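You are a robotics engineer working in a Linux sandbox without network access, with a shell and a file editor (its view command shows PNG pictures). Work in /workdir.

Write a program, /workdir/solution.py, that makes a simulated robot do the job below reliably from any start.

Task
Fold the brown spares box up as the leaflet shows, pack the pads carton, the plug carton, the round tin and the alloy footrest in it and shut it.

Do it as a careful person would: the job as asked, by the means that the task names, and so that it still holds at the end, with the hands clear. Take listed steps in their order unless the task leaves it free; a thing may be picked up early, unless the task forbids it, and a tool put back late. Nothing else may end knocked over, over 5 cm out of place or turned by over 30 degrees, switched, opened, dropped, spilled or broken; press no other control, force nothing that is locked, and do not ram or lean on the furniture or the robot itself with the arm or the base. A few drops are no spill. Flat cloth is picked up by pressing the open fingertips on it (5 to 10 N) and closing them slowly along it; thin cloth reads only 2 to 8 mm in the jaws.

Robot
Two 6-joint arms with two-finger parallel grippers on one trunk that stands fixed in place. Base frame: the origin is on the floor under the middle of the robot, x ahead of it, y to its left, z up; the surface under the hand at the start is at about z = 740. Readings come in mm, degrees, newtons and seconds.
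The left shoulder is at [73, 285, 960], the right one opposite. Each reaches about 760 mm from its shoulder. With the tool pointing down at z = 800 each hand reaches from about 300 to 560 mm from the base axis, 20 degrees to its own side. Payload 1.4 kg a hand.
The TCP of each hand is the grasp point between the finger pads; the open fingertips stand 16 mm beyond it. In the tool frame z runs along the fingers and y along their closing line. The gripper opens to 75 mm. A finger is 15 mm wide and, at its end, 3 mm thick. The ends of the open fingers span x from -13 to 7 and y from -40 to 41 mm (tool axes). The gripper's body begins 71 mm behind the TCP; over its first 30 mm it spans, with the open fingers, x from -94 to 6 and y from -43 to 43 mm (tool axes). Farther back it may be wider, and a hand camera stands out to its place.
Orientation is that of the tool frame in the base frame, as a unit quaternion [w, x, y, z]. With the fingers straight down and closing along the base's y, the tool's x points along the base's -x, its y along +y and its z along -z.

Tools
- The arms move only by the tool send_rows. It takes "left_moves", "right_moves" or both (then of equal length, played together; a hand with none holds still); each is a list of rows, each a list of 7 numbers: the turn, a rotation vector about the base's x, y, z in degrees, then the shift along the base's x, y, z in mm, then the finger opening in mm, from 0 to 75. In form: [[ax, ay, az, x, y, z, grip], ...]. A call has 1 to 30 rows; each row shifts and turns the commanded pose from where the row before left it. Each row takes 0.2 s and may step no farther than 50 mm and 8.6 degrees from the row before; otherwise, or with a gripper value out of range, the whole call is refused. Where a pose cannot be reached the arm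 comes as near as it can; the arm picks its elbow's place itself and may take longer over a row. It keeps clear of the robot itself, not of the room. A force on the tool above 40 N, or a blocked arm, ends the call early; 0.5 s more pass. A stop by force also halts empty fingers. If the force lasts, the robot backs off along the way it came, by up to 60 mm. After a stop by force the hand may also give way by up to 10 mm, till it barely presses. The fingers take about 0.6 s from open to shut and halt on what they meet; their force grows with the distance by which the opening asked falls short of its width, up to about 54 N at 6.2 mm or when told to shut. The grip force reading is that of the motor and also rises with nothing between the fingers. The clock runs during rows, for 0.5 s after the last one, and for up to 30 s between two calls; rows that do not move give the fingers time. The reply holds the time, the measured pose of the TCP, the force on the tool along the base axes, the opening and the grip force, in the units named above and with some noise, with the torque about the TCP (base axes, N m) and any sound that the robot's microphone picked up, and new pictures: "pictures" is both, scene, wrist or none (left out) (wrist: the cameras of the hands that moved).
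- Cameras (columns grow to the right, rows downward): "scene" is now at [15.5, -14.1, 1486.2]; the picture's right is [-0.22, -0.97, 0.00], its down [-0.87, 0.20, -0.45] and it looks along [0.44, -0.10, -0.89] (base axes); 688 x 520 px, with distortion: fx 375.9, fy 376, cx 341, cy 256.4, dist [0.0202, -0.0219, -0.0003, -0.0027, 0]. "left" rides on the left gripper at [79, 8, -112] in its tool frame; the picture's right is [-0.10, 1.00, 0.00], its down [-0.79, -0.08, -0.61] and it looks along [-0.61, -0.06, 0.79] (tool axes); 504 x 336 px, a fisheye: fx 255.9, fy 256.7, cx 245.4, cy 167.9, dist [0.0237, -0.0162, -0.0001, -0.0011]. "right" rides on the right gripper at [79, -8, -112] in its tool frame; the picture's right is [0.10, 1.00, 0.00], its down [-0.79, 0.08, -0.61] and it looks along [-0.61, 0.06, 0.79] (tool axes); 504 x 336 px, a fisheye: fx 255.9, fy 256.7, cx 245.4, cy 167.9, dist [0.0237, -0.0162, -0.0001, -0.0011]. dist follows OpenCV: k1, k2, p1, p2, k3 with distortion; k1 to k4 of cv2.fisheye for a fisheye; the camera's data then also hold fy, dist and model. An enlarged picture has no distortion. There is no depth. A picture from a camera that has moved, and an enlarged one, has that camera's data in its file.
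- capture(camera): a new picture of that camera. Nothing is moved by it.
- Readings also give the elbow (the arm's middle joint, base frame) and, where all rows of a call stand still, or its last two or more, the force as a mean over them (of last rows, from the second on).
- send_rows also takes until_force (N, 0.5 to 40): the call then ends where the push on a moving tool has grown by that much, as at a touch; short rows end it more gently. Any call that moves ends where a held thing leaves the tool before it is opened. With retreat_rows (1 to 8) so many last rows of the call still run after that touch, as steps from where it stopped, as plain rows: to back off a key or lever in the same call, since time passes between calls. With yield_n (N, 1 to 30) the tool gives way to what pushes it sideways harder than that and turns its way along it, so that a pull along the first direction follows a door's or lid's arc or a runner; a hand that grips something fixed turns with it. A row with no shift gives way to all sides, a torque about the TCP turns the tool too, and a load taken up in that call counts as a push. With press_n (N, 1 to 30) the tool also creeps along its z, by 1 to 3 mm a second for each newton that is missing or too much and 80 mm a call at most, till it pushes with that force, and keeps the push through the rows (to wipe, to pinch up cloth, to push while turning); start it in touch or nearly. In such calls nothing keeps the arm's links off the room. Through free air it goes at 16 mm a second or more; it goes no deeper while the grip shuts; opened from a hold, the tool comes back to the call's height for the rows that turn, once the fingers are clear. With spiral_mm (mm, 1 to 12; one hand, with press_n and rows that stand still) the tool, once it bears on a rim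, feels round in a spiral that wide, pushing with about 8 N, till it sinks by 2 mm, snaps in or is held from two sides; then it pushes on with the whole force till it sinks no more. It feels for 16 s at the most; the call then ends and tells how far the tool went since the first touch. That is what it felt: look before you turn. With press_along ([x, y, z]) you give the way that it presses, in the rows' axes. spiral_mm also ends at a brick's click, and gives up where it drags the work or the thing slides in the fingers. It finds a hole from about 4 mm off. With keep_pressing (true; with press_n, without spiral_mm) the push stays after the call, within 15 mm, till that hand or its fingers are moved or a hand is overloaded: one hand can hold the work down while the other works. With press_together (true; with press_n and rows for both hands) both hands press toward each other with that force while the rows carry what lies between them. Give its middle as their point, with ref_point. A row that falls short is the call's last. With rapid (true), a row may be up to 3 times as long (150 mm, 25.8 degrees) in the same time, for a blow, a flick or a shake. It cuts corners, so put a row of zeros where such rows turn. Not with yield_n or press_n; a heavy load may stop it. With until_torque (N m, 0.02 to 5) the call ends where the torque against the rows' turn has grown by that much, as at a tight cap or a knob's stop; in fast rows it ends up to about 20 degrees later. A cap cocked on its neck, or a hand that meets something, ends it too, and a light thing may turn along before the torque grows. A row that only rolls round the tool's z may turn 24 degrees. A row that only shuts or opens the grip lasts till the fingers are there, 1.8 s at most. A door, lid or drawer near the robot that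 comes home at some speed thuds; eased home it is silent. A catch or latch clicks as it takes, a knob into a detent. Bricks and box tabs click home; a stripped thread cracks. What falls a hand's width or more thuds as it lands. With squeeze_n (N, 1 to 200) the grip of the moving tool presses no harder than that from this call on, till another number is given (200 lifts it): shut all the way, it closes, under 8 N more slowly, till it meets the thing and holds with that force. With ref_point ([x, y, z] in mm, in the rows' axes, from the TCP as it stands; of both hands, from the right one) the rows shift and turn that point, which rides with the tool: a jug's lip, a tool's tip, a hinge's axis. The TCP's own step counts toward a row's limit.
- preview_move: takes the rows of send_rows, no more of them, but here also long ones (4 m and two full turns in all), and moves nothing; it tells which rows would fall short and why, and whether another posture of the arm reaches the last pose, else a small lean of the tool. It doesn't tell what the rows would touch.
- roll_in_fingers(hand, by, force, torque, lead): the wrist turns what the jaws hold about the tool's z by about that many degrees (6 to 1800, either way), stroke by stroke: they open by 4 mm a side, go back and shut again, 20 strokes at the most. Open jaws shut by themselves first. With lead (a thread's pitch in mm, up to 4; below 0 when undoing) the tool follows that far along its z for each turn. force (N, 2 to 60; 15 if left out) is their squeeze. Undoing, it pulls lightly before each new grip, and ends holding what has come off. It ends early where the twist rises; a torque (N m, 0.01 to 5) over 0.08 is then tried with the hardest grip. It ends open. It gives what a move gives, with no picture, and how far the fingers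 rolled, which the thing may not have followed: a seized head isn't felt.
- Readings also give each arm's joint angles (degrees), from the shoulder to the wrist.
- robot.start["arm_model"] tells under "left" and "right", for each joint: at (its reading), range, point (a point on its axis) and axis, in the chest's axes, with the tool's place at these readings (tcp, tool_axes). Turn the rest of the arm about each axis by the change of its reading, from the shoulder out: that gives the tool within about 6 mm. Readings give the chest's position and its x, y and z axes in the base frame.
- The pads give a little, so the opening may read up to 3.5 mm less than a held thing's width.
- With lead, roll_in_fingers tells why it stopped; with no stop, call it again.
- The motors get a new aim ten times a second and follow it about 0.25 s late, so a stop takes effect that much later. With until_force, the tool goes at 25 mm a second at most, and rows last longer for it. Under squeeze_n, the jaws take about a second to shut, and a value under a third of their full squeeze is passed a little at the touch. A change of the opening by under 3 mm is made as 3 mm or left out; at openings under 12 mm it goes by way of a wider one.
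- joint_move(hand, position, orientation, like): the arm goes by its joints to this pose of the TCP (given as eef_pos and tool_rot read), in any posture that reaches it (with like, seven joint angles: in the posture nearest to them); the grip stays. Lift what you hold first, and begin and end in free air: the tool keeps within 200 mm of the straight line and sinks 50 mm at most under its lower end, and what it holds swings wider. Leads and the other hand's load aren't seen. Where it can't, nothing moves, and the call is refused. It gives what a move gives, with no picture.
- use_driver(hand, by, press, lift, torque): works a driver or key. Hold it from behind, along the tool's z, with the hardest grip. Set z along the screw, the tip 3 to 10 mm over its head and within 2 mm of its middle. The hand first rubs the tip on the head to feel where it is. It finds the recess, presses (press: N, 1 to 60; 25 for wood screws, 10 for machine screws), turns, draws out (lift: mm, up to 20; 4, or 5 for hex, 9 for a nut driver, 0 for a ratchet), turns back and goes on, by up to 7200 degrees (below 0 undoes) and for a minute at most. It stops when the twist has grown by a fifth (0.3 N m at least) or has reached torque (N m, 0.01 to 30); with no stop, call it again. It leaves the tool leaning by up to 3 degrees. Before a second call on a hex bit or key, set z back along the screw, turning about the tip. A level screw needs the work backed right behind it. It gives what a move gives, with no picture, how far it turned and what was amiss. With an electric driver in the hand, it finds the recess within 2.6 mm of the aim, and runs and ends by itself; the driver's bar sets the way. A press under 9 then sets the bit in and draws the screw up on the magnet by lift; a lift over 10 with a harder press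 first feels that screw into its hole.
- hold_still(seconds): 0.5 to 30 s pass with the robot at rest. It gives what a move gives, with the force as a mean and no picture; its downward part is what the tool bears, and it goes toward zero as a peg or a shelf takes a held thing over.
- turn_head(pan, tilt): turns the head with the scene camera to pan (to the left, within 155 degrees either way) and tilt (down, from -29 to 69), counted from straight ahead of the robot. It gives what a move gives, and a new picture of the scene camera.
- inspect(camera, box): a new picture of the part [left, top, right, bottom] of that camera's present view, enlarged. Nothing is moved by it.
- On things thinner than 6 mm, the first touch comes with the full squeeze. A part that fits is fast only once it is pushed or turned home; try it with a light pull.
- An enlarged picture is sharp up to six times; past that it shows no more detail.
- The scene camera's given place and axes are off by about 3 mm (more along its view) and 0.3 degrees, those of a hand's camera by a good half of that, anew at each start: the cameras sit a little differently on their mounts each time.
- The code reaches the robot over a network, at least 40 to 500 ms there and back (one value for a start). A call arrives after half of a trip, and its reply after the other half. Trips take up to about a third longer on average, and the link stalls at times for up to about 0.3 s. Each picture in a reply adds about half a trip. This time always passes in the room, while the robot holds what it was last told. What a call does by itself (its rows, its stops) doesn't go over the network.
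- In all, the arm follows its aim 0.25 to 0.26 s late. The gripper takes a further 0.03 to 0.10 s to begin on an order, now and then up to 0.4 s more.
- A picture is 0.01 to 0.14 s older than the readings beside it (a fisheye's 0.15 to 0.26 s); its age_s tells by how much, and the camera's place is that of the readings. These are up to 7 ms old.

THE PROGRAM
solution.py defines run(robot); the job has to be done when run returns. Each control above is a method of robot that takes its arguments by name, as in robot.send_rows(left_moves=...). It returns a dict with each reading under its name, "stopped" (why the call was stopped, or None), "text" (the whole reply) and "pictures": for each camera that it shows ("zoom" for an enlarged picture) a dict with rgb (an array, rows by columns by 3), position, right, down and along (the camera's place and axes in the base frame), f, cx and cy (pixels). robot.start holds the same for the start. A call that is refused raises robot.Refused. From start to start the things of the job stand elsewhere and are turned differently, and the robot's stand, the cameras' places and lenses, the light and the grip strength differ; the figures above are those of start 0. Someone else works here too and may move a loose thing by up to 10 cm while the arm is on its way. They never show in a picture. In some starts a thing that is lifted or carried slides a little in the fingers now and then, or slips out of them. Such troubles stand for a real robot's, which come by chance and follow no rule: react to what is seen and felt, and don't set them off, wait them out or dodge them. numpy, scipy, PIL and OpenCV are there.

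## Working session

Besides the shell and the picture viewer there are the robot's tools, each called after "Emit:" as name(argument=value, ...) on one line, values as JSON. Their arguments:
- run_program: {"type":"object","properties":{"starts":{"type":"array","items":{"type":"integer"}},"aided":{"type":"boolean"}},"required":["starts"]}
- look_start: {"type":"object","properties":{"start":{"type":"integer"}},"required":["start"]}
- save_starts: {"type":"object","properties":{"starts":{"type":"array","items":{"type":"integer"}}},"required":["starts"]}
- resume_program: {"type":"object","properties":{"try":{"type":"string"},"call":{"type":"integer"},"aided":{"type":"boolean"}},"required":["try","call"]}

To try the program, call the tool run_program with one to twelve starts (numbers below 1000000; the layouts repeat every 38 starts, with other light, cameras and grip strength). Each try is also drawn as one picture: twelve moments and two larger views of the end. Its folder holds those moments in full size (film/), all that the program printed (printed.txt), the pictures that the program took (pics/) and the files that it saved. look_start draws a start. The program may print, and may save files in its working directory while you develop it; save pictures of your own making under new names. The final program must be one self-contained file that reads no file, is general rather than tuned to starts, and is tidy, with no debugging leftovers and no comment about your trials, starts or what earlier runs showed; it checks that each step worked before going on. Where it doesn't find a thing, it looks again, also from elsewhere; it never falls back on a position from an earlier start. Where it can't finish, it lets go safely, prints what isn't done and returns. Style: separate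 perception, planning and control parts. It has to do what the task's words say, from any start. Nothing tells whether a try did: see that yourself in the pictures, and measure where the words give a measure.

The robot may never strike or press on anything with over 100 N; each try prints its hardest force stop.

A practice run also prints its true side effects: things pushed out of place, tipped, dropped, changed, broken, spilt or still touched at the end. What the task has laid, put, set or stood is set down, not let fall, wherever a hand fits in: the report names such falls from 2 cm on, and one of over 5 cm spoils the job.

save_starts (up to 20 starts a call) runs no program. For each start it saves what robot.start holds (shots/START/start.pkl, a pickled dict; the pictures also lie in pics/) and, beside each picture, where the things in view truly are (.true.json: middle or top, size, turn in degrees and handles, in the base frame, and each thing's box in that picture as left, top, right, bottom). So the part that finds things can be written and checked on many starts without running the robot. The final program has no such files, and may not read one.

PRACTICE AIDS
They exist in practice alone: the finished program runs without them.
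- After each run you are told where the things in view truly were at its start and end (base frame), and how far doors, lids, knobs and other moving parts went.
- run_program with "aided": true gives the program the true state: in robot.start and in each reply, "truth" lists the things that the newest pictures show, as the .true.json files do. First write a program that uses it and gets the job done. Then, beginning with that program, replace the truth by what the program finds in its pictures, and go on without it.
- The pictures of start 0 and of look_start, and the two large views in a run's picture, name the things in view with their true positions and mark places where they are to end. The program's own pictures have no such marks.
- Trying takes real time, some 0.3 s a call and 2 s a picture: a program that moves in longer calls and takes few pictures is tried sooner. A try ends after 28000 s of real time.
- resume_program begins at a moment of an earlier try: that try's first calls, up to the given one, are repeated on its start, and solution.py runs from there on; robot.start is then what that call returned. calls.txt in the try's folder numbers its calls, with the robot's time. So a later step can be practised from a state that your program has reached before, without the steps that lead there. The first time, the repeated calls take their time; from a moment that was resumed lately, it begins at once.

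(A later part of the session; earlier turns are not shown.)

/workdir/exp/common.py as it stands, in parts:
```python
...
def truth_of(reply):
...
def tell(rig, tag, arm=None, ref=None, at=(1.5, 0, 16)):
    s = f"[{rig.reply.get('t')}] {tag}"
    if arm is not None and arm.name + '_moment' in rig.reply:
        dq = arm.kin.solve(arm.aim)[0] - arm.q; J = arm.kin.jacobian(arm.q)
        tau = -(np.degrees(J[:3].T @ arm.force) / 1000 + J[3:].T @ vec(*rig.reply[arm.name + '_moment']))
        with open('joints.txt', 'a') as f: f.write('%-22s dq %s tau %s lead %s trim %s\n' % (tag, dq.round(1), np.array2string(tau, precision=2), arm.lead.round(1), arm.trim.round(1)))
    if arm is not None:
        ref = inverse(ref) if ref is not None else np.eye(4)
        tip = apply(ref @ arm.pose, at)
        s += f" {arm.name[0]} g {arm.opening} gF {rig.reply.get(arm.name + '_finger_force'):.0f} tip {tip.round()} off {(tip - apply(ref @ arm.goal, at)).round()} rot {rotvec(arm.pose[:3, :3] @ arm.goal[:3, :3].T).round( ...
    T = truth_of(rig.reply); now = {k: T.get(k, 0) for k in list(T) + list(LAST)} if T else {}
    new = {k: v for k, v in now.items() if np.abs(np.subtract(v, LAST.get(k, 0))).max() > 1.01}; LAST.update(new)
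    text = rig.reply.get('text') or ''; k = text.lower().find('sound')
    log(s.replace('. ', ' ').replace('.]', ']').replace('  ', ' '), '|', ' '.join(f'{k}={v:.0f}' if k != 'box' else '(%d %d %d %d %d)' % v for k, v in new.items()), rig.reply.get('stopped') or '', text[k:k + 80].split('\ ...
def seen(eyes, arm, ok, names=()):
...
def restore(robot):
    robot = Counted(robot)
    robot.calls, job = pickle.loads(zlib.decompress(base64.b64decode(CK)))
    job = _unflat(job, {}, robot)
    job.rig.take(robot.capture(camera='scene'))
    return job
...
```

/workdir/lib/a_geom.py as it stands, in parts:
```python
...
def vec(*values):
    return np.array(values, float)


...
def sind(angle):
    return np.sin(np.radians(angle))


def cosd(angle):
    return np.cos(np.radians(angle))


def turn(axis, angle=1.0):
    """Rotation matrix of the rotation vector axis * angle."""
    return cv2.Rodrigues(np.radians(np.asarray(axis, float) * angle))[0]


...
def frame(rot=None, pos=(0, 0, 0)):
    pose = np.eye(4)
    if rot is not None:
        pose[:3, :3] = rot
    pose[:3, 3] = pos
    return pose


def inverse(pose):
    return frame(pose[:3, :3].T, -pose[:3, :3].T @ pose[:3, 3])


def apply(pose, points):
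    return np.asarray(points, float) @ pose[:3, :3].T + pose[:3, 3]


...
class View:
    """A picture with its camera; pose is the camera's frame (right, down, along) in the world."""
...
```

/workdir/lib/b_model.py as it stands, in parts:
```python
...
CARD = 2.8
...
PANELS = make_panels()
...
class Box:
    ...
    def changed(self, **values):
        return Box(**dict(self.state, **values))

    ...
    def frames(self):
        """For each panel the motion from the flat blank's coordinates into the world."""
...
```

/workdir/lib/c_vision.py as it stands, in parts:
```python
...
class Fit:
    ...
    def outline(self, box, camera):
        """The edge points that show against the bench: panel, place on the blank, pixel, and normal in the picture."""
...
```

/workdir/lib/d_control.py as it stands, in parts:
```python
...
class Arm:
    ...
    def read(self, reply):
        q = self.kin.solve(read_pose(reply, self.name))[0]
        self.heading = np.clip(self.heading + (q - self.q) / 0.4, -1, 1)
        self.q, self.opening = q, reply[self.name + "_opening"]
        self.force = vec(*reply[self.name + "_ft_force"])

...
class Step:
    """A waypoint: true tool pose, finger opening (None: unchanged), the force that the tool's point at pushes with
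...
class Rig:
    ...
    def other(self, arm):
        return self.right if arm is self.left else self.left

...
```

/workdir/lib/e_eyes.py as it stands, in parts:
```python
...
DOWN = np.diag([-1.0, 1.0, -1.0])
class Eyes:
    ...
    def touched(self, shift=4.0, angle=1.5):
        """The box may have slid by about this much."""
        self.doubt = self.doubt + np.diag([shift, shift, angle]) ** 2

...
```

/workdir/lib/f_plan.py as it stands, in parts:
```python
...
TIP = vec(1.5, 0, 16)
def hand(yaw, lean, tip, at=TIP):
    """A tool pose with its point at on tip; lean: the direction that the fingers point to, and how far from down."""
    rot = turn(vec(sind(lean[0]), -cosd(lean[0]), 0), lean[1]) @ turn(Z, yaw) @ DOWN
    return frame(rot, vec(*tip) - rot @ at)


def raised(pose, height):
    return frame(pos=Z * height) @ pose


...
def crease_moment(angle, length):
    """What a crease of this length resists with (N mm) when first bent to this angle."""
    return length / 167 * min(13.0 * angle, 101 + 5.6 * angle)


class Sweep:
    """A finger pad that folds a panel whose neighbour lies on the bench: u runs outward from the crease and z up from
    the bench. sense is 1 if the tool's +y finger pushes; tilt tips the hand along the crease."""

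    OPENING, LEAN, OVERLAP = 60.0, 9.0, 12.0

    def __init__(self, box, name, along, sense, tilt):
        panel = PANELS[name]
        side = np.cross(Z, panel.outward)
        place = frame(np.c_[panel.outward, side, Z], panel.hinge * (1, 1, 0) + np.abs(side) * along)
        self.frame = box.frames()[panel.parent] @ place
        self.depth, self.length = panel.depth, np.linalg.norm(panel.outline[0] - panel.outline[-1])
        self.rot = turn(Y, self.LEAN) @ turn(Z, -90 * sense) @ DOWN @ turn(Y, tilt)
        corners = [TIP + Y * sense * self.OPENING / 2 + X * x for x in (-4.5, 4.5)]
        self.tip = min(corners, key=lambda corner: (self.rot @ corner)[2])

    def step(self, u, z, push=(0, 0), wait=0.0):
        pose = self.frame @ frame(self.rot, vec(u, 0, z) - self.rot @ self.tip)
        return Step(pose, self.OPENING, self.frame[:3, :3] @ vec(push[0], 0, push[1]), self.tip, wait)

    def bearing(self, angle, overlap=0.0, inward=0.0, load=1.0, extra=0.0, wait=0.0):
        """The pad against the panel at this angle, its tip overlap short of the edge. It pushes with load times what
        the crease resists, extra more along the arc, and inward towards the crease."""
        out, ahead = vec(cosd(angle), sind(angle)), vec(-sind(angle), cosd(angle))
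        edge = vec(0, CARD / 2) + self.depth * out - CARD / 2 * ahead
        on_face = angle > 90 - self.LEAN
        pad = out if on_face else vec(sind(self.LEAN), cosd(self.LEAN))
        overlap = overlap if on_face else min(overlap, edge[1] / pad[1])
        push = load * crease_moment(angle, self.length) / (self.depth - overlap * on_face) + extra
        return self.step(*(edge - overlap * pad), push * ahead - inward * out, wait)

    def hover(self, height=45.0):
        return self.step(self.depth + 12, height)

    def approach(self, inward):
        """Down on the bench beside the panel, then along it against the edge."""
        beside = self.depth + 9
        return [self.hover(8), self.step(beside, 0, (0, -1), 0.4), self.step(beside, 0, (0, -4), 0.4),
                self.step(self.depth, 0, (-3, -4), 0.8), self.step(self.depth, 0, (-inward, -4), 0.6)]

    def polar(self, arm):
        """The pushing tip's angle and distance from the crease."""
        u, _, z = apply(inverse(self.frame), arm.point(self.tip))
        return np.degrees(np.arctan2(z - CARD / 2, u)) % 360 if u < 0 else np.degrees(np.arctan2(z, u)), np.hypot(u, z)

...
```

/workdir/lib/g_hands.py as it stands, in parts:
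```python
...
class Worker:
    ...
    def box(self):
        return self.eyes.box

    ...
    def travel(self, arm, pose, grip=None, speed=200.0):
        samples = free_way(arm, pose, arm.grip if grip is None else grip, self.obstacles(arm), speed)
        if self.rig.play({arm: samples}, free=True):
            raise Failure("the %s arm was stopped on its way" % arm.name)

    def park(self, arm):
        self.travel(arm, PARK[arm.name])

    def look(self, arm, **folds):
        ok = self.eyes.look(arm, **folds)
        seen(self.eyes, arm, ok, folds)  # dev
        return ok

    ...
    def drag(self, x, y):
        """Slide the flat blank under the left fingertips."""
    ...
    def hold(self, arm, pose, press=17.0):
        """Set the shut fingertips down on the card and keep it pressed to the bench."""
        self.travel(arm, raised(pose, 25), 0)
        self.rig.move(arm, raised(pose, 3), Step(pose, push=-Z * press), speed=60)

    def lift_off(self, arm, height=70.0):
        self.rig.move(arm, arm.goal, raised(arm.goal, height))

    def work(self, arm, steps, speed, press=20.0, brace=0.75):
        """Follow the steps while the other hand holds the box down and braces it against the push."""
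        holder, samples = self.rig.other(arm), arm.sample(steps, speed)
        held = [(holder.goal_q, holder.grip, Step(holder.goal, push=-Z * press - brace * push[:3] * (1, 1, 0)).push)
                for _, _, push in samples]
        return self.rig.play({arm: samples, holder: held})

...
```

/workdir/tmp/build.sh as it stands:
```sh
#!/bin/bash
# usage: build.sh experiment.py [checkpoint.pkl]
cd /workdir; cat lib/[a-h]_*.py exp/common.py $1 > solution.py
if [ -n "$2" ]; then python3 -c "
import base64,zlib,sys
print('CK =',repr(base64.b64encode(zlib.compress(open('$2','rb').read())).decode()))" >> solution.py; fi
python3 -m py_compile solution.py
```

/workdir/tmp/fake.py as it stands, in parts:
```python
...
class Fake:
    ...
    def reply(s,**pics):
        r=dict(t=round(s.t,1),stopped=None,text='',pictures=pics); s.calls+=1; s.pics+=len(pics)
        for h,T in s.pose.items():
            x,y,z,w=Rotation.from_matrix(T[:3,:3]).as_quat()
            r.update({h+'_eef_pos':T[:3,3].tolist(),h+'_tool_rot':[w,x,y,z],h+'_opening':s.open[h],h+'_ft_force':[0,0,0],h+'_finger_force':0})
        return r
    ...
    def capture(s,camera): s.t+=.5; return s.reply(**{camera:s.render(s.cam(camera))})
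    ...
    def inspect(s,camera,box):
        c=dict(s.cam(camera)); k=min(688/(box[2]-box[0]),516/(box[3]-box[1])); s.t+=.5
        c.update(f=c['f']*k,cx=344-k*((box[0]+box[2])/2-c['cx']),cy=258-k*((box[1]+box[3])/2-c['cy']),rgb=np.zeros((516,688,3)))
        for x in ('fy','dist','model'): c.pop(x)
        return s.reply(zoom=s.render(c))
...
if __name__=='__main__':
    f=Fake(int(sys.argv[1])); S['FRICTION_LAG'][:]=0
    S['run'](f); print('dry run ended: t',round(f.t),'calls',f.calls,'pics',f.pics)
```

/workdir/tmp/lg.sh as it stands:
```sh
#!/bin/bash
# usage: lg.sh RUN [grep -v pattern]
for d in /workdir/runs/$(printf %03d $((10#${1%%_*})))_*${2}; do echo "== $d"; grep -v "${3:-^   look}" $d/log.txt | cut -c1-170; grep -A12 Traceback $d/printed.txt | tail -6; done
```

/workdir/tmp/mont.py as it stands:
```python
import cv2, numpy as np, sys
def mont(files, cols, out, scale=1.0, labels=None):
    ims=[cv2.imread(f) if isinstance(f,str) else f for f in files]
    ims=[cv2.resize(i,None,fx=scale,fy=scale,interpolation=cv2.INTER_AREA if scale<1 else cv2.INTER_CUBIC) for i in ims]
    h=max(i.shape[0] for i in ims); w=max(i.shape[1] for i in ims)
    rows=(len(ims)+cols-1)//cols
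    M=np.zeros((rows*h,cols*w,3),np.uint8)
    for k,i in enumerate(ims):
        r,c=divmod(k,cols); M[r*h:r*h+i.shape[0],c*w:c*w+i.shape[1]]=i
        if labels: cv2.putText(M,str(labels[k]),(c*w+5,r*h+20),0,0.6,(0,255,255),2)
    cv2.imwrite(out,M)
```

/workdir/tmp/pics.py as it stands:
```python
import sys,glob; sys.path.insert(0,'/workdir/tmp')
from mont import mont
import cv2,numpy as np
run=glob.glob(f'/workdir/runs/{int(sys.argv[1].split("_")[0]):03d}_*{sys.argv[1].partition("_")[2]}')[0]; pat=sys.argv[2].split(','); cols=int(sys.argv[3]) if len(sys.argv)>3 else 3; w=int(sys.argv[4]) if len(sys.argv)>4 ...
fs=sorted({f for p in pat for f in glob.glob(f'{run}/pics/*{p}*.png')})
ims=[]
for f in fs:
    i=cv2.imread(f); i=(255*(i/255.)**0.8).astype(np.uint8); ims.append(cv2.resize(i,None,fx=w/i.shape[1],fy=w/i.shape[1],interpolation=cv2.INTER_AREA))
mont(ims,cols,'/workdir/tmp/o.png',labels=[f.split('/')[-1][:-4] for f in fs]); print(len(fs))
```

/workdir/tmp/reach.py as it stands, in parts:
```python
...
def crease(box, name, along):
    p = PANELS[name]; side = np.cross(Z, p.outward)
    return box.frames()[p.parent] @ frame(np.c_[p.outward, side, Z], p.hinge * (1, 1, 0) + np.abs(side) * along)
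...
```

```bash
cd /workdir; python3 - <<'E'
s=open('lib/f_plan.py').read()
a=s.index('class Sweep:'); b=s.index('    def hover(')
s=s[:a]+'''class Sweep:
    """A finger pad that folds a panel whose neighbour lies on the bench: u runs outward from the crease, z up from
    the bench, and lean tips the hand outward. sense is 1 if the tool's +y finger pushes; tilt tips the hand along
    the crease."""

    OPENING, LEAN, OVERLAP = 50.0, 6.0, 9.0

    def __init__(self, box, name, along, sense, tilt):
        panel = PANELS[name]
        side = np.cross(Z, panel.outward)
        place = frame(np.c_[panel.outward, side, Z], panel.hinge * (1, 1, 0) + np.abs(side) * along)
        self.frame = box.frames()[panel.parent] @ place
        self.depth, self.length = panel.depth, np.linalg.norm(panel.outline[0] - panel.outline[-1])
        self.rot = turn(Z, -90 * sense) @ DOWN @ turn(Y, tilt)
        self.tip = TIP + Y * sense * self.OPENING / 2 - X * 4.5 * np.sign(tilt)

    def step(self, u, z, push=(0, 0), wait=0.0, lean=None):
        rot = turn(Y, self.LEAN if lean is None else lean) @ self.rot
        pose = self.frame @ frame(rot, vec(u, 0, z) - rot @ self.tip)
        return Step(pose, self.OPENING, self.frame[:3, :3] @ vec(push[0], 0, push[1]), self.tip, wait)

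    def bearing(self, angle, overlap=0.0, inward=0.0, load=1.0, extra=0.0, wait=0.0, lean=None):
        """The pad against the panel at this angle, its tip overlap short of the edge. It pushes with load times what
        the crease resists, extra more along the arc, and inward towards the crease."""
        lean = self.LEAN if lean is None else lean
        out, ahead = vec(cosd(angle), sind(angle)), vec(-sind(angle), cosd(angle))
        edge = vec(0, CARD / 2) + self.depth * out - CARD / 2 * ahead
        on_face = angle > 90 - lean
        pad = out if on_face else vec(sind(lean), cosd(lean))
        overlap = overlap if on_face else min(overlap, edge[1] / pad[1])
        push = load * crease_moment(angle, self.length) / (self.depth - overlap * on_face) + extra
        return self.step(*(edge - overlap * pad), push * ahead - inward * out, wait, lean)

'''+s[b:]
open('lib/f_plan.py','w').write(s)
E
cat > exp/e9.py <<'E'
def trial(job, A, name, sense, hx, variants):
    rig = job.rig; H = rig.other(A); k = A.side
    job.travel(A, raised(job.box.pose @ hand(0, (-90 * k, 30), (0, 150 * k, CARD)), 110), 60)
    job.hold(H, job.box.pose @ hand(0, (90 * k, 45), (hx, -35 * k, CARD)))
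    for n, (tilt, G, down, follow) in enumerate(variants):
        S = Sweep(job.box, name, 45 * k, sense, tilt); d = S.depth
        if n == 0: job.travel(A, S.step(d + 5, 30).pose, S.OPENING); job.look(A); S = Sweep(job.box, name, 45 * k, sense, tilt)
        job.work(A, [S.step(d + 7, 8), S.step(d + 7, 0, (0, -1), 0.4), S.step(d + 7, 0, (0, -4), 0.4), S.step(d, 0, (-4, -4), 0.8), S.step(d, 0, (-G, -down), 0.6)], 60); tell(rig, f'{name} {tilt, G, down, follow} grab', A, S.frame, S.tip)
        ex = 7 if name == 'far' else 2
        job.work(A, [S.step(d, 0, (-G, 0), 0.4)] + [S.bearing(a, 0, G, extra=ex, lean=S.LEAN - follow * a) for a in (3, 8, 14, 20, 26, 32)], 40); tell(rig, ' up', A, S.frame, S.tip)
        job.work(A, [S.step(d + 7, 25)], 80); tell(rig, ' out')
        if truth_of(rig.reply).get(name, 0) > 2.5: break
    job.lift_off(H, 90); job.eyes.box = job.box.changed(**{name: truth_of(rig.reply).get(name, 0)}); job.eyes.touched()
def run(robot):
    job = restore(robot)
    trial(job, job.right, 'near', 1, -25, [(-35, 11, 8, 1), (-15, 11, 8, 0), (-15, 11, 8, 1), (0, 11, 8, 0), (0, 11, 8, 1)])
    job.travel(job.right, raised(job.right.goal, 100)); job.park(job.right); job.drag(360, 100)
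    trial(job, job.left, 'far', 1, 25, [(-35, 11, 8, 1), (-15, 11, 8, 0), (-15, 11, 8, 1), (0, 11, 8, 0), (0, 11, 8, 1)])
E
tmp/build.sh exp/e9.py runs/024_start31/ck_placed_23.pkl; sed -i 's/^    f=Fake(int(sys.argv\[1\])); /    f=Fake(int(sys.argv[1]))\n    if S.get("CK"):\n        j=S["restore"](f); f.box=j.box; f.pose={a.name:a.aim for a in j.rig.arms}; S["Eyes"].look=lambda s,a,**k: True; S["seen"]=lambda *a: None\n    /' tmp/fake.py; python3 tmp/fake.py 31
```

```text
dry run ended: t 146 calls 46 pics 2
```

Emit:
resume_program(try="024_start31", call=23, aided=true)

```text
start 31: the program ran to its end; ended at 171 s after 39 calls; force stops 0; side effects: none; picture: runs/028_start31/film.png
truly, at the start (base frame, mm): brown spares box middle [432.0, 77.0, 741.0], turned -3.0 degrees; pads carton middle [396.0, -259.0, 750.0], turned 18.0 degrees; brown spares box inside top [432.0, 79.0, 743.0], turned -3.0 degrees; plug carton middle [460.0, -370.0, 750.0], turned -86.0 degrees; round tin middle [233.0, -145.0, 750.0], turned 157.0 degrees; alloy footrest middle [436.0, -174.0, 750.0], turned -15.0 degrees; brown spares box left side middle [314.0, 84.0, 741.0], turned to 0.0 degrees (shut 90.0, open 0.0); brown spares box left front ear middle [308.0, -29.0, 741.0], turned to -0.0 degrees (shut 90.0, open 0.0); brown spares box left back ear middle [320.0, 196.0, 741.0], turned to 0.0 degrees (shut 90.0, open 0.0); brown spares box front wall middle [426.0, -36.0, 741.0], turned to -0.0 degrees (shut 90.0, open 0.0); brown spares box wall top middle [424.0, -66.0, 741.0], turned to -0.0 degrees (shut 90.0, open 0.0); brown spares box inner wall middle [423.0, -95.0, 741.0], turned to -0.0 degrees (shut 90.0, open 0.0); brown spares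 box back wall middle [438.0, 191.0, 741.0], turned to -0.0 degrees (shut 90.0, open 0.0); brown spares box left lid wing middle [336.0, 308.0, 741.0], turned to 0.0 degrees (shut 90.0, open 0.0); brown spares box right side middle [550.0, 71.0, 741.0], turned to 0.0 degrees (shut 90.0, open 0.0); brown spares box right front ear middle [544.0, -41.0, 741.0], turned to -0.0 degrees (shut 90.0, open 0.0)
truly, at the end (base frame, mm): brown spares box middle [371.0, 76.0, 741.0], turned -1.0 degrees; pads carton middle [396.0, -259.0, 750.0], turned 18.0 degrees; brown spares box inside top [371.0, 78.0, 743.0], turned -1.0 degrees; plug carton middle [460.0, -370.0, 750.0], turned -86.0 degrees; round tin middle [233.0, -145.0, 750.0], turned 157.0 degrees; alloy footrest middle [436.0, -174.0, 750.0], turned -15.0 degrees; brown spares box right side middle [488.0, 74.0, 746.0], turned to 9.9 degrees (shut 90.0, open 0.0); brown spares box right back ear middle [490.0, 187.0, 746.0], turned to 0.2 degrees (shut 90.0, open 0.0); brown spares box front wall middle [369.0, -37.0, 742.0], turned to 0.1 degrees (shut 90.0, open 0.0); brown spares box wall top middle [368.0, -67.0, 742.0], turned to -0.0 degrees (shut 90.0, open 0.0); brown spares box right front ear middle [486.0, -38.0, 746.0], turned to 0.3 degrees (shut 90.0, open 0.0); brown spares box back wall middle [373.0, 190.0, 742.0], turned to 0.0 degrees (shut 90.0, open 0.0); brown spares box inner wall middle [368.0, -96.0, 742.0], turned to -0.0 degrees (shut 90.0, open 0.0); brown spares box left side middle [252.0, 78.0, 742.0], turned to 0.4 degrees (shut 90.0, open 0.0); brown spares box right lid wing middle [482.0, 299.0, 742.0], turned to 0.1 degrees (shut 90.0, open 0.0); brown spares box left front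 ear middle [251.0, -34.0, 742.0], turned to 0.0 degrees (shut 90.0, open 0.0)
truly, parts that move: brown spares box left side turns from 90 (shut) to 0 (open) degrees: 0 at the start, 0 to 0.4 on the way, 0.4 at the end; brown spares box left front ear turns from 90 (shut) to 0 (open) degrees: -0 at the start, -0 to 0.1 on the way, 0 at the end; brown spares box left back ear turns from 90 (shut) to 0 (open) degrees: 0 at the start, 0 to 0.2 on the way, 0.2 at the end; brown spares box front wall turns from 90 (shut) to 0 (open) degrees: -0 at the start, -0 to 0.3 on the way, 0.1 at the end; brown spares box wall top turns from 90 (shut) to 0 (open) degrees: -0 at the start, -0 to -0 on the way, -0 at the end; brown spares box inner wall turns from 90 (shut) to 0 (open) degrees: -0 at the start, -0 to -0 on the way, -0 at the end; brown spares box back wall turns from 90 (shut) to 0 (open) degrees: -0 at the start, -0 to 0.1 on the way, 0 at the end; brown spares box left lid wing turns from 90 (shut) to 0 (open) degrees: 0 at the start, 0 to 0.1 on the way, 0.1 at the end
```

```bash
cd /workdir; tmp/lg.sh 28 "" xxx
```

```text
== /workdir/runs/028_start31
   look r True n 215 sup 0.98 miss [ 2. -2.  1. -0.  0.  0.] box 398 81 -4.3 
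[67.7] near (-35, 11, 8, 1) grab r g 50.8 gF 4 tip [54 8 -3] off [ 1 8 -3] rot [-1 2 -1] F [-13 -3 10] lag 48/10 | (396 72 741 -4 0)  
[72.7] up r g 50.0 gF 0 tip [-27 -10 38] off [-72 -10  9] rot [ 2 -13 -4] F [-5 -3 2] lag 5/1 | (397 70 741 -3 0)  
[75.2] out |   
[79.7] near (-15, 11, 8, 0) grab r g 50.6 gF 3 tip [46 7 -2] off [-7 7 -2] rot [-1 0 -1] F [-10 -3  7] lag 41/8 |   
[82.4] up r g 50.0 gF 0 tip [-16 -4 45] off [-62 -4 17] rot [ 1 -10 -3] F [-1 -0 -3] lag 16/2 |   
[84.2] out |   
[87.9] near (-15, 11, 8, 1) grab r g 50.6 gF 3 tip [46 9 -2] off [-7 10 -2] rot [-2 0 -1] F [-11 -5 10] lag 39/8 |   
[92.9] up r g 50.0 gF 0 tip [-20 -6 31] off [-66 -6  3] rot [ 2 -12 -1] F [-6 -5 1] lag 6/1 |   
[95.4] out |   
[99.7] near (0, 11, 8, 0) grab r g 50.6 gF 3 tip [45 6 -2] off [-8 6 -2] rot [-1 -0 -1] F [-12 -5  6] lag 41/7 |   
[102.4] up r g 50.0 gF 0 tip [-16  2 42] off [-61  2 14] rot [ -0 -10 -2] F [-1 -1 -2] lag 15/2 |   
[104.3] out |   
[107.9] near (0, 11, 8, 1) grab r g 50.6 gF 3 tip [46 4 -2] off [-7 4 -2] rot [-1 -1 -1] F [-10 -2  6] lag 42/7 |   
[112.8] up r g 50.0 gF 0 tip [-16  1 29] off [-61  1  1] rot [ 2 -11 -0] F [-10 -9  1] lag 7/1 |   
[115.3] out |   
[133.3] dragged | (370 78 741 -3 0)  
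   look l True n 134 sup 1.00 miss [-12.  16.  -0.  -0.  -0.  -1.] box 373 86 -2.9 
   look l True n 142 sup 0.93 miss [-2.  0. -0. -0.  0. -0.] box 374 85 -2.8 
[151.5] far (-35, 11, 8, 1) grab l g 50.0 gF 2 tip [54 -0 -2] off [ 1 -1 -2] rot [-0 -1 -0] F [11 1 10] lag 87/19 |   
[156.4] up l g 49.3 gF 0 tip [ 17 -12 21] off [-28 -12 -8] rot [-2 4 -2] F [7 1 1] lag 45/8 | (373 78 741 -3 0)  
[158.9] out |   
[163.4] far (-15, 11, 8, 0) grab l g 50.0 gF 3 tip [53 1 -1] off [ 0 1 -1] rot [ 1 -1 0] F [11 -1 11] lag 82/17 |   
[166.3] up l g 50.4 gF 4 tip [40 2 24] off [-6 2 -4] rot [1 1 1] F [17 -1 -2] lag 73/16 | (371 77 741 -1 0) far=28  
[168.4] out | far=10  
```

```bash
cd /workdir; tail -12 runs/026_start31/calls.txt; python3 - <<'E'
s=open('exp/common.py').read()
s=s.replace("""    text = rig.reply.get('text') or ''""","""    if rig.reply.get('stopped'):
        with open('stops.txt', 'a') as f: f.write(tag + '\\n' + rig.reply['text'][:1500] + '\\n')
    text = rig.reply.get('text') or ''""")
s=s.replace("""rig.reply.get('stopped') or '',""","""(rig.reply.get('stopped') or '').split(' (the read')[0].split('; the comm')[0].replace('stopped in ', 'STOP ').replace('the force on the tool passed its limit at', 'F').replace('the arm was ', ''),""")
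open('exp/common.py','w').write(s)
E
cat > exp/e9.py <<'E'
def run(robot):
    job = restore(robot); A, H, rig = job.right, job.left, job.rig; k = -1
    job.travel(A, raised(job.box.pose @ hand(0, (-90 * k, 30), (0, 150 * k, CARD)), 110), 60)
    job.hold(H, job.box.pose @ hand(0, (90 * k, 45), (-25, -35 * k, CARD)))
    for n, (tilt, G) in enumerate(((-15, 14), (-15, 17), (-15, 20))):
        S = Sweep(job.box, 'near', 45 * k, 1, tilt); d = S.depth
        if n == 0: job.travel(A, S.step(d + 5, 30).pose, S.OPENING); job.look(A); S = Sweep(job.box, 'near', 45 * k, 1, tilt)
        job.work(A, [S.step(d + 6, 8), S.step(d + 6, 0, (0, -1), 0.4), S.step(d + 6, 0, (0, -3), 0.4), S.step(d, 0, (-6, -3), 0.8), S.step(d, 0, (-G, -4), 0.8)], 60); tell(rig, f'{tilt, G} grab', A, S.frame, S.tip)
        for st in [S.step(d, 0, (-G, 0), 0.6)] + [S.bearing(a, 0, G, extra=1, wait=0.4) for a in (2, 5, 9, 13, 18, 23, 28)]:
            stop = job.work(A, [st], 60); tell(rig, f' up', A, S.frame, S.tip)
            if stop or S.polar(A)[1] < d - 12 or S.polar(A)[0] > 60: break
        job.work(A, [S.step(d + 7, 25)], 80); tell(rig, ' out')
        if truth_of(rig.reply).get('near', 0) > 2.5: break
E
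tmp/build.sh exp/e9.py runs/024_start31/ck_placed_23.pkl
```

```text
37 77.4 s send_rows
38 79.0 s send_rows
39 80.9 s send_rows
40 83.1 s send_rows
41 85.8 s send_rows
42 86.1 s inspect
43 87.8 s send_rows
44 89.2 s send_rows
45 90.7 s send_rows
46 92.7 s send_rows
47 94.7 s send_rows
48 97.0 s send_rows
```

Emit:
resume_program(try="024_start31", call=23, aided=true)

```text
start 31: the program ran to its end; ended at 93 s after 19 calls; force stops 0; side effects: spares box is still touched; picture: runs/029_start31/film.png
truly, at the start (base frame, mm): brown spares box middle [432.0, 77.0, 741.0], turned -3.0 degrees; pads carton middle [396.0, -259.0, 750.0], turned 18.0 degrees; brown spares box inside top [432.0, 79.0, 743.0], turned -3.0 degrees; plug carton middle [460.0, -370.0, 750.0], turned -86.0 degrees; round tin middle [233.0, -145.0, 750.0], turned 157.0 degrees; alloy footrest middle [436.0, -174.0, 750.0], turned -15.0 degrees; brown spares box left side middle [314.0, 84.0, 741.0], turned to 0.0 degrees (shut 90.0, open 0.0); brown spares box left front ear middle [308.0, -29.0, 741.0], turned to -0.0 degrees (shut 90.0, open 0.0); brown spares box left back ear middle [320.0, 196.0, 741.0], turned to 0.0 degrees (shut 90.0, open 0.0); brown spares box front wall middle [426.0, -36.0, 741.0], turned to -0.0 degrees (shut 90.0, open 0.0); brown spares box wall top middle [424.0, -66.0, 741.0], turned to -0.0 degrees (shut 90.0, open 0.0); brown spares box inner wall middle [423.0, -95.0, 741.0], turned to -0.0 degrees (shut 90.0, open 0.0); brown spares box back wall middle [438.0, 191.0, 741.0], turned to -0.0 degrees (shut 90.0, open 0.0); brown spares box left lid wing middle [336.0, 308.0, 741.0], turned to 0.0 degrees (shut 90.0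, open 0.0); brown spares box right side middle [550.0, 71.0, 741.0], turned to 0.0 degrees (shut 90.0, open 0.0); brown spares box right front ear middle [544.0, -41.0, 741.0], turned to -0.0 degrees (shut 90.0, open 0.0)
truly, at the end (base frame, mm): brown spares box middle [380.0, 66.0, 741.0], turned 0.0 degrees; pads carton middle [396.0, -259.0, 750.0], turned 18.0 degrees; brown spares box inside top [380.0, 68.0, 743.0], turned 0.0 degrees; round tin middle [233.0, -145.0, 750.0], turned 157.0 degrees; alloy footrest middle [436.0, -174.0, 750.0], turned -15.0 degrees; brown spares box left side middle [262.0, 66.0, 742.0], turned to 0.4 degrees (shut 90.0, open 0.0); brown spares box back wall middle [379.0, 179.0, 741.0], turned to 0.1 degrees (shut 90.0, open 0.0); brown spares box left front ear middle [262.0, -47.0, 742.0], turned to 0.3 degrees (shut 90.0, open 0.0); brown spares box left back ear middle [261.0, 178.0, 742.0], turned to 0.4 degrees (shut 90.0, open 0.0); brown spares box front wall middle [380.0, -47.0, 742.0], turned to 1.0 degrees (shut 90.0, open 0.0); brown spares box right side middle [498.0, 66.0, 742.0], turned to 0.7 degrees (shut 90.0, open 0.0); brown spares box right back ear middle [497.0, 179.0, 742.0], turned to 0.2 degrees (shut 90.0, open 0.0); brown spares box wall top middle [380.0, -77.0, 742.0], turned to -0.3 degrees (shut 90.0, open 0.0); brown spares box lid middle [379.0, 287.0, 742.0], turned to -0.1 degrees (shut 90.0, open 0.0); brown spares box inner wall middle [380.0, -107.0, 743.0], turned to -0.1 degrees (shut 90.0, open 0.0); brown spares box left lid wing middle [271.0, 290.0, 742.0], turned to 0.2 degrees (shut 90.0, open 0.0)
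truly, parts that move: brown spares box left side turns from 90 (shut) to 0 (open) degrees: 0 at the start, 0 to 0.4 on the way, 0.4 at the end; brown spares box left front ear turns from 90 (shut) to 0 (open) degrees: -0 at the start, -0 to 0.4 on the way, 0.3 at the end; brown spares box left back ear turns from 90 (shut) to 0 (open) degrees: 0 at the start, 0 to 0.5 on the way, 0.4 at the end; brown spares box front wall turns from 90 (shut) to 0 (open) degrees: -0 at the start, -0 to 1.2 on the way, 1 at the end; brown spares box wall top turns from 90 (shut) to 0 (open) degrees: -0 at the start, -0.3 to -0 on the way, -0.3 at the end; brown spares box inner wall turns from 90 (shut) to 0 (open) degrees: -0 at the start, -0.1 to -0 on the way, -0.1 at the end; brown spares box back wall turns from 90 (shut) to 0 (open) degrees: -0 at the start, -0 to 0.1 on the way, 0.1 at the end; brown spares box left lid wing turns from 90 (shut) to 0 (open) degrees: 0 at the start, 0 to 0.2 on the way, 0.2 at the end
```

```bash
cd /workdir; tmp/lg.sh 29 "" xxx; head -c 900 runs/029*/stops.txt; head -8 runs/029*/joints.txt | cut -c20-125
```

```text
== /workdir/runs/029_start31
   look r True n 170 sup 1.00 miss [ 1. -1.  1. -0.  0.  0.] box 398 81 -4.3 
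[67.9] (-15, 14) grab r g 50.8 gF 5 tip [47 9 -2] off [-6 9 -2] rot [-2 0 -1] F [-14 -3  3] lag 58/11 | (396 71 741 -4 0)  
[69.5] up r g 50.8 gF 5 tip [46 10 -1] off [-7 10 -1] rot [-2 0 -1] F [-14 -4  1] lag 65/12 |   
[71.0] up r g 50.0 gF 0 tip [-2 2 16] off [-55  2 14] rot [ 0 -8 -4] F [ 1 1 -3] lag 30/6 |   
[72.9] out |   
[77.0] (-15, 17) grab r g 50.9 gF 5 tip [43 17 -1] off [-10 18 -1] rot [-3 0 -1] F [-16 -5  3] lag 70/14 | (398 69 741 -3 0)  
[78.6] up r g 50.9 gF 5 tip [42 17 -0] off [-11 17 -0] rot [-3 0 -1] F [-15 -6  1] lag 77/15 |   
[80.1] up r g 50.0 gF 0 tip [-18  2 21] off [-70  2 19] rot [ 0 -10 -5] F [ 2 1 -2] lag 28/6 |   
[82.2] out |   
[86.1] (-15, 20) grab r g 50.9 gF 6 tip [38 22 -1] off [-15 22 -1] rot [-4 -0 -2] F [-16 -6  3] lag 80/16 | (401 69 741 0 0)  
[87.8] up r g 50.9 gF 6 tip [37 22 -1] off [-16 22 -1] rot [-4 -0 -1] F [-16 -5 -1] lag 88/18 |   
[89.2] up r g 50.9 gF 6 tip [36 22 1] off [-17 22 -1] rot [-4 -0 -2] F [-13 -0 -5] lag 101/20 |   
[90.8] up r g 50.0 gF 0 tip [-47 -1 36] off [-100  -1  32] rot [ 1 -17 -7] F [-0 1 -1] lag 14/2 | (384 66 741 0 0)  
[93.2] out | (380 66 741 0 0)  
    dq [-3.2  0.9 -1.8 -4.6  8.9 -3.3] tau [-4.11 -0.7  -3.11 -2.15  1.78 -0.72] lead [-1.   1.  -1.   1. 
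    dq [-3.1 -0.4 -2.2 -5.3  8.7 -3. ] tau [-3.73 -1.56 -3.78 -2.34  1.7  -0.66] lead [-1.   0.9 -0.9  0.9
    dq [-0.2 -1.3 -1.2 -2.   3.2 -1.1] tau [ 0.2  -1.06 -0.3   0.05  0.19 -0.09] lead [-1.  -0.8 -1.   1. 
    dq [-3.3  0.9 -2.4 -6.7 10.6 -3.1] tau [-4.26 -1.3  -4.4  -2.97  2.04 -0.7 ] lead [-1.   1.  -1.   1. 
    dq [-3.3 -0.4 -2.8 -7.1 10.5 -3.3] tau [-3.69 -1.94 -4.8  -3.04  1.75 -0.68] lead [-1.   0.9 -0.9  0.9
    dq [-0.2 -1.3 -0.9 -2.2  3.2 -1.2] tau [ 0.39 -0.74 -0.01  0.16  0.2  -0.1 ] lead [-1.  -0.8 -1.   1. 
    dq [-3.6  0.6 -2.7 -8.  12.1 -3.4] tau [-3.96 -1.49 -4.92 -3.29  2.01 -0.63] lead [-1.   1.  -1.   1. 
    dq [-3.5 -0.7 -3.1 -8.6 12.  -3.1] tau [-4.33 -2.69 -5.14 -3.02  2.2  -0.66] lead [-1.   0.9 -0.9  0.9head: cannot open 'runs/029*/stops.txt' for reading: No such file or directory
```

```bash
cd /workdir; cat >> exp/common.py <<'E'
def peek(job, cam, point, half=22):
    """zoom of a wrist camera round a world point"""
    v = View(dict(job.rig.robot.start['pictures'][cam.name])) if cam.name in job.rig.robot.start.get('pictures', {}) else None
    c = apply(inverse(cam.pose @ cam.mount), point); r = np.hypot(*c[:2]); t = np.arctan2(r, c[2])
    px = vec(250, 168) + 256 * t * c[:2] / r
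    job.rig.robot.inspect(camera=cam.name, box=[int(np.clip(px[0] - 1.5 * half, 0, 503 - 3 * half)), int(np.clip(px[1] - half, 0, 335 - 2 * half)), int(np.clip(px[0] + 1.5 * half, 3 * half, 503)), int(np.clip(px[1] + half, 2 * half, 335))])
E
cat > exp/e9.py <<'E'
def run(robot):
    job = restore(robot); A, H, rig = job.right, job.left, job.rig; k = -1
    job.travel(A, raised(job.box.pose @ hand(0, (-90 * k, 30), (0, 150 * k, CARD)), 110), 60)
    job.hold(H, job.box.pose @ hand(0, (90 * k, 45), (-25, -35 * k, CARD)))
    tilt, G = -15, 12
    S = Sweep(job.box, 'near', 45 * k, 1, tilt); d = S.depth
    job.travel(A, S.step(d + 5, 30).pose, S.OPENING); job.look(A); S = Sweep(job.box, 'near', 45 * k, 1, tilt)
    P = apply(S.frame, (d - 10, 0, 3))
    job.work(A, [S.step(d + 6, 8), S.step(d + 6, 0, (0, -1), 0.4), S.step(d + 6, 0, (0, -4), 0.4)], 60); tell(rig, 'table', A, S.frame, S.tip); peek(job, H, P, 35)
    robot.capture(camera='left')
    job.work(A, [S.step(d, 0, (-6, -3), 0.8), S.step(d, 0, (-G, -4), 0.8)], 60); tell(rig, f'{tilt, G} grab', A, S.frame, S.tip); peek(job, H, P, 35)
    for z, f in ((0, -1), (1, 1), (3, 2), (6, 3)):
        job.work(A, [S.step(np.sqrt(d * d - z * z), z, (-G, f), 0.4)], 60); tell(rig, f' up {z} {f}', A, S.frame, S.tip); peek(job, H, P, 35)
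        if S.polar(A)[1] < d - 12 or S.polar(A)[0] > 60: break
E
tmp/build.sh exp/e9.py runs/024_start31/ck_placed_23.pkl
```

```text
(no output)
```

Emit:
resume_program(try="024_start31", call=23, aided=true)

```text
start 31: the program ran to its end; ended at 78 s after 19 calls; force stops 0; side effects: spares box is still touched; spares box left side is still touched; picture: runs/030_start31/film.png
truly, at the start (base frame, mm): brown spares box middle [432.0, 77.0, 741.0], turned -3.0 degrees; pads carton middle [396.0, -259.0, 750.0], turned 18.0 degrees; brown spares box inside top [432.0, 79.0, 743.0], turned -3.0 degrees; plug carton middle [460.0, -370.0, 750.0], turned -86.0 degrees; round tin middle [233.0, -145.0, 750.0], turned 157.0 degrees; alloy footrest middle [436.0, -174.0, 750.0], turned -15.0 degrees; brown spares box left side middle [314.0, 84.0, 741.0], turned to 0.0 degrees (shut 90.0, open 0.0); brown spares box left front ear middle [308.0, -29.0, 741.0], turned to -0.0 degrees (shut 90.0, open 0.0); brown spares box left back ear middle [320.0, 196.0, 741.0], turned to 0.0 degrees (shut 90.0, open 0.0); brown spares box front wall middle [426.0, -36.0, 741.0], turned to -0.0 degrees (shut 90.0, open 0.0); brown spares box wall top middle [424.0, -66.0, 741.0], turned to -0.0 degrees (shut 90.0, open 0.0); brown spares box inner wall middle [423.0, -95.0, 741.0], turned to -0.0 degrees (shut 90.0, open 0.0); brown spares box back wall middle [438.0, 191.0, 741.0], turned to -0.0 degrees (shut 90.0, open 0.0); brown spares box left lid wing middle [336.0, 308.0, 741.0], turned to 0.0 degrees (shut 90.0, open 0.0); brown spares box right side middle [550.0, 71.0, 741.0], turned to 0.0 degrees (shut 90.0, open 0.0); brown spares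 box right front ear middle [544.0, -41.0, 741.0], turned to -0.0 degrees (shut 90.0, open 0.0)
truly, at the end (base frame, mm): brown spares box middle [397.0, 70.0, 741.0], turned -3.0 degrees; pads carton middle [396.0, -259.0, 750.0], turned 18.0 degrees; brown spares box inside top [397.0, 72.0, 743.0], turned -3.0 degrees; plug carton middle [460.0, -370.0, 750.0], turned -86.0 degrees; round tin middle [233.0, -145.0, 750.0], turned 157.0 degrees; alloy footrest middle [436.0, -174.0, 750.0], turned -15.0 degrees; brown spares box left side middle [280.0, 77.0, 746.0], turned to 9.1 degrees (shut 90.0, open 0.0); brown spares box left front ear middle [273.0, -36.0, 746.0], turned to -0.0 degrees (shut 90.0, open 0.0); brown spares box back wall middle [404.0, 183.0, 741.0], turned to 0.1 degrees (shut 90.0, open 0.0); brown spares box left back ear middle [286.0, 189.0, 746.0], turned to 0.2 degrees (shut 90.0, open 0.0); brown spares box front wall middle [391.0, -43.0, 742.0], turned to 0.1 degrees (shut 90.0, open 0.0); brown spares box right side middle [515.0, 63.0, 742.0], turned to 0.0 degrees (shut 90.0, open 0.0); brown spares box wall top middle [389.0, -73.0, 742.0], turned to -0.0 degrees (shut 90.0, open 0.0); brown spares box right back ear middle [522.0, 176.0, 742.0], turned to 0.1 degrees (shut 90.0, open 0.0); brown spares box inner wall middle [387.0, -102.0, 742.0], turned to -0.0 degrees (shut 90.0, open 0.0); brown spares box lid middle [410.0, 291.0, 742.0], turned to -0.1 degrees (shut 90.0, open 0.0)
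truly, parts that move: brown spares box left side turns from 90 (shut) to 0 (open) degrees: 0 at the start, 0 to 9.1 on the way, 9.1 at the end; brown spares box left front ear turns from 90 (shut) to 0 (open) degrees: -0 at the start, -0 to -0 on the way, -0 at the end; brown spares box left back ear turns from 90 (shut) to 0 (open) degrees: 0 at the start, 0 to 0.2 on the way, 0.2 at the end; brown spares box front wall turns from 90 (shut) to 0 (open) degrees: -0 at the start, -0 to 0.1 on the way, 0.1 at the end; brown spares box wall top turns from 90 (shut) to 0 (open) degrees: -0 at the start, -0 to -0 on the way, -0 at the end; brown spares box inner wall turns from 90 (shut) to 0 (open) degrees: -0 at the start, -0 to -0 on the way, -0 at the end; brown spares box back wall turns from 90 (shut) to 0 (open) degrees: -0 at the start, -0 to 0.1 on the way, 0.1 at the end; brown spares box left lid wing turns from 90 (shut) to 0 (open) degrees: 0 at the start, 0 to 0 on the way, 0 at the end
```

```bash
cd /workdir; tmp/lg.sh 30 "" xxx; ls runs/030*/pics | grep png | tr '\n' ' '; python3 tmp/pics.py 30 zoom,04?_left 3
```

```text
== /workdir/runs/030_start31
   look r True n 170 sup 1.00 miss [ 1. -1.  1. -0.  0.  0.] box 398 81 -4.3 
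[66.2] table r g 49.9 gF 0 tip [60 4 -2] off [ 1 4 -2] rot [-0 0 -0] F [ 1 -0 7] lag 22/3 | (396 72 741 -4 0)  
[69.8] (-15, 12) grab r g 50.8 gF 4 tip [48 7 -1] off [-4 7 -1] rot [-1 0 -1] F [-12 -3  5] lag 50/9 |   
[71.8] up 0 -1 r g 50.8 gF 4 tip [47 9 -1] off [-6 9 -1] rot [-2 0 -1] F [-12 -4  2] lag 53/10 |   
[73.8] up 1 1 r g 50.8 gF 4 tip [46 10 0] off [-7 10 -1] rot [-2 0 -1] F [-10 -2 -2] lag 63/12 |   
[75.8] up 3 2 r g 50.8 gF 4 tip [45 10 3] off [-8 10 0] rot [-2 0 -1] F [-10 -0 -6] lag 70/13 | (397 70 741 -3 0) near=4  
[77.8] up 6 3 r g 50.6 gF 4 tip [44 10 8] off [-8 11 2] rot [-2 0 -1] F [-7 2 -6] lag 72/13 | near=9  
032_right.png 033_scene.png 040_right.png 042_zoom.png 043_left.png 046_zoom.png 048_zoom.png 050_zoom.png 053_zoom.png 055_zoom.png 7
```

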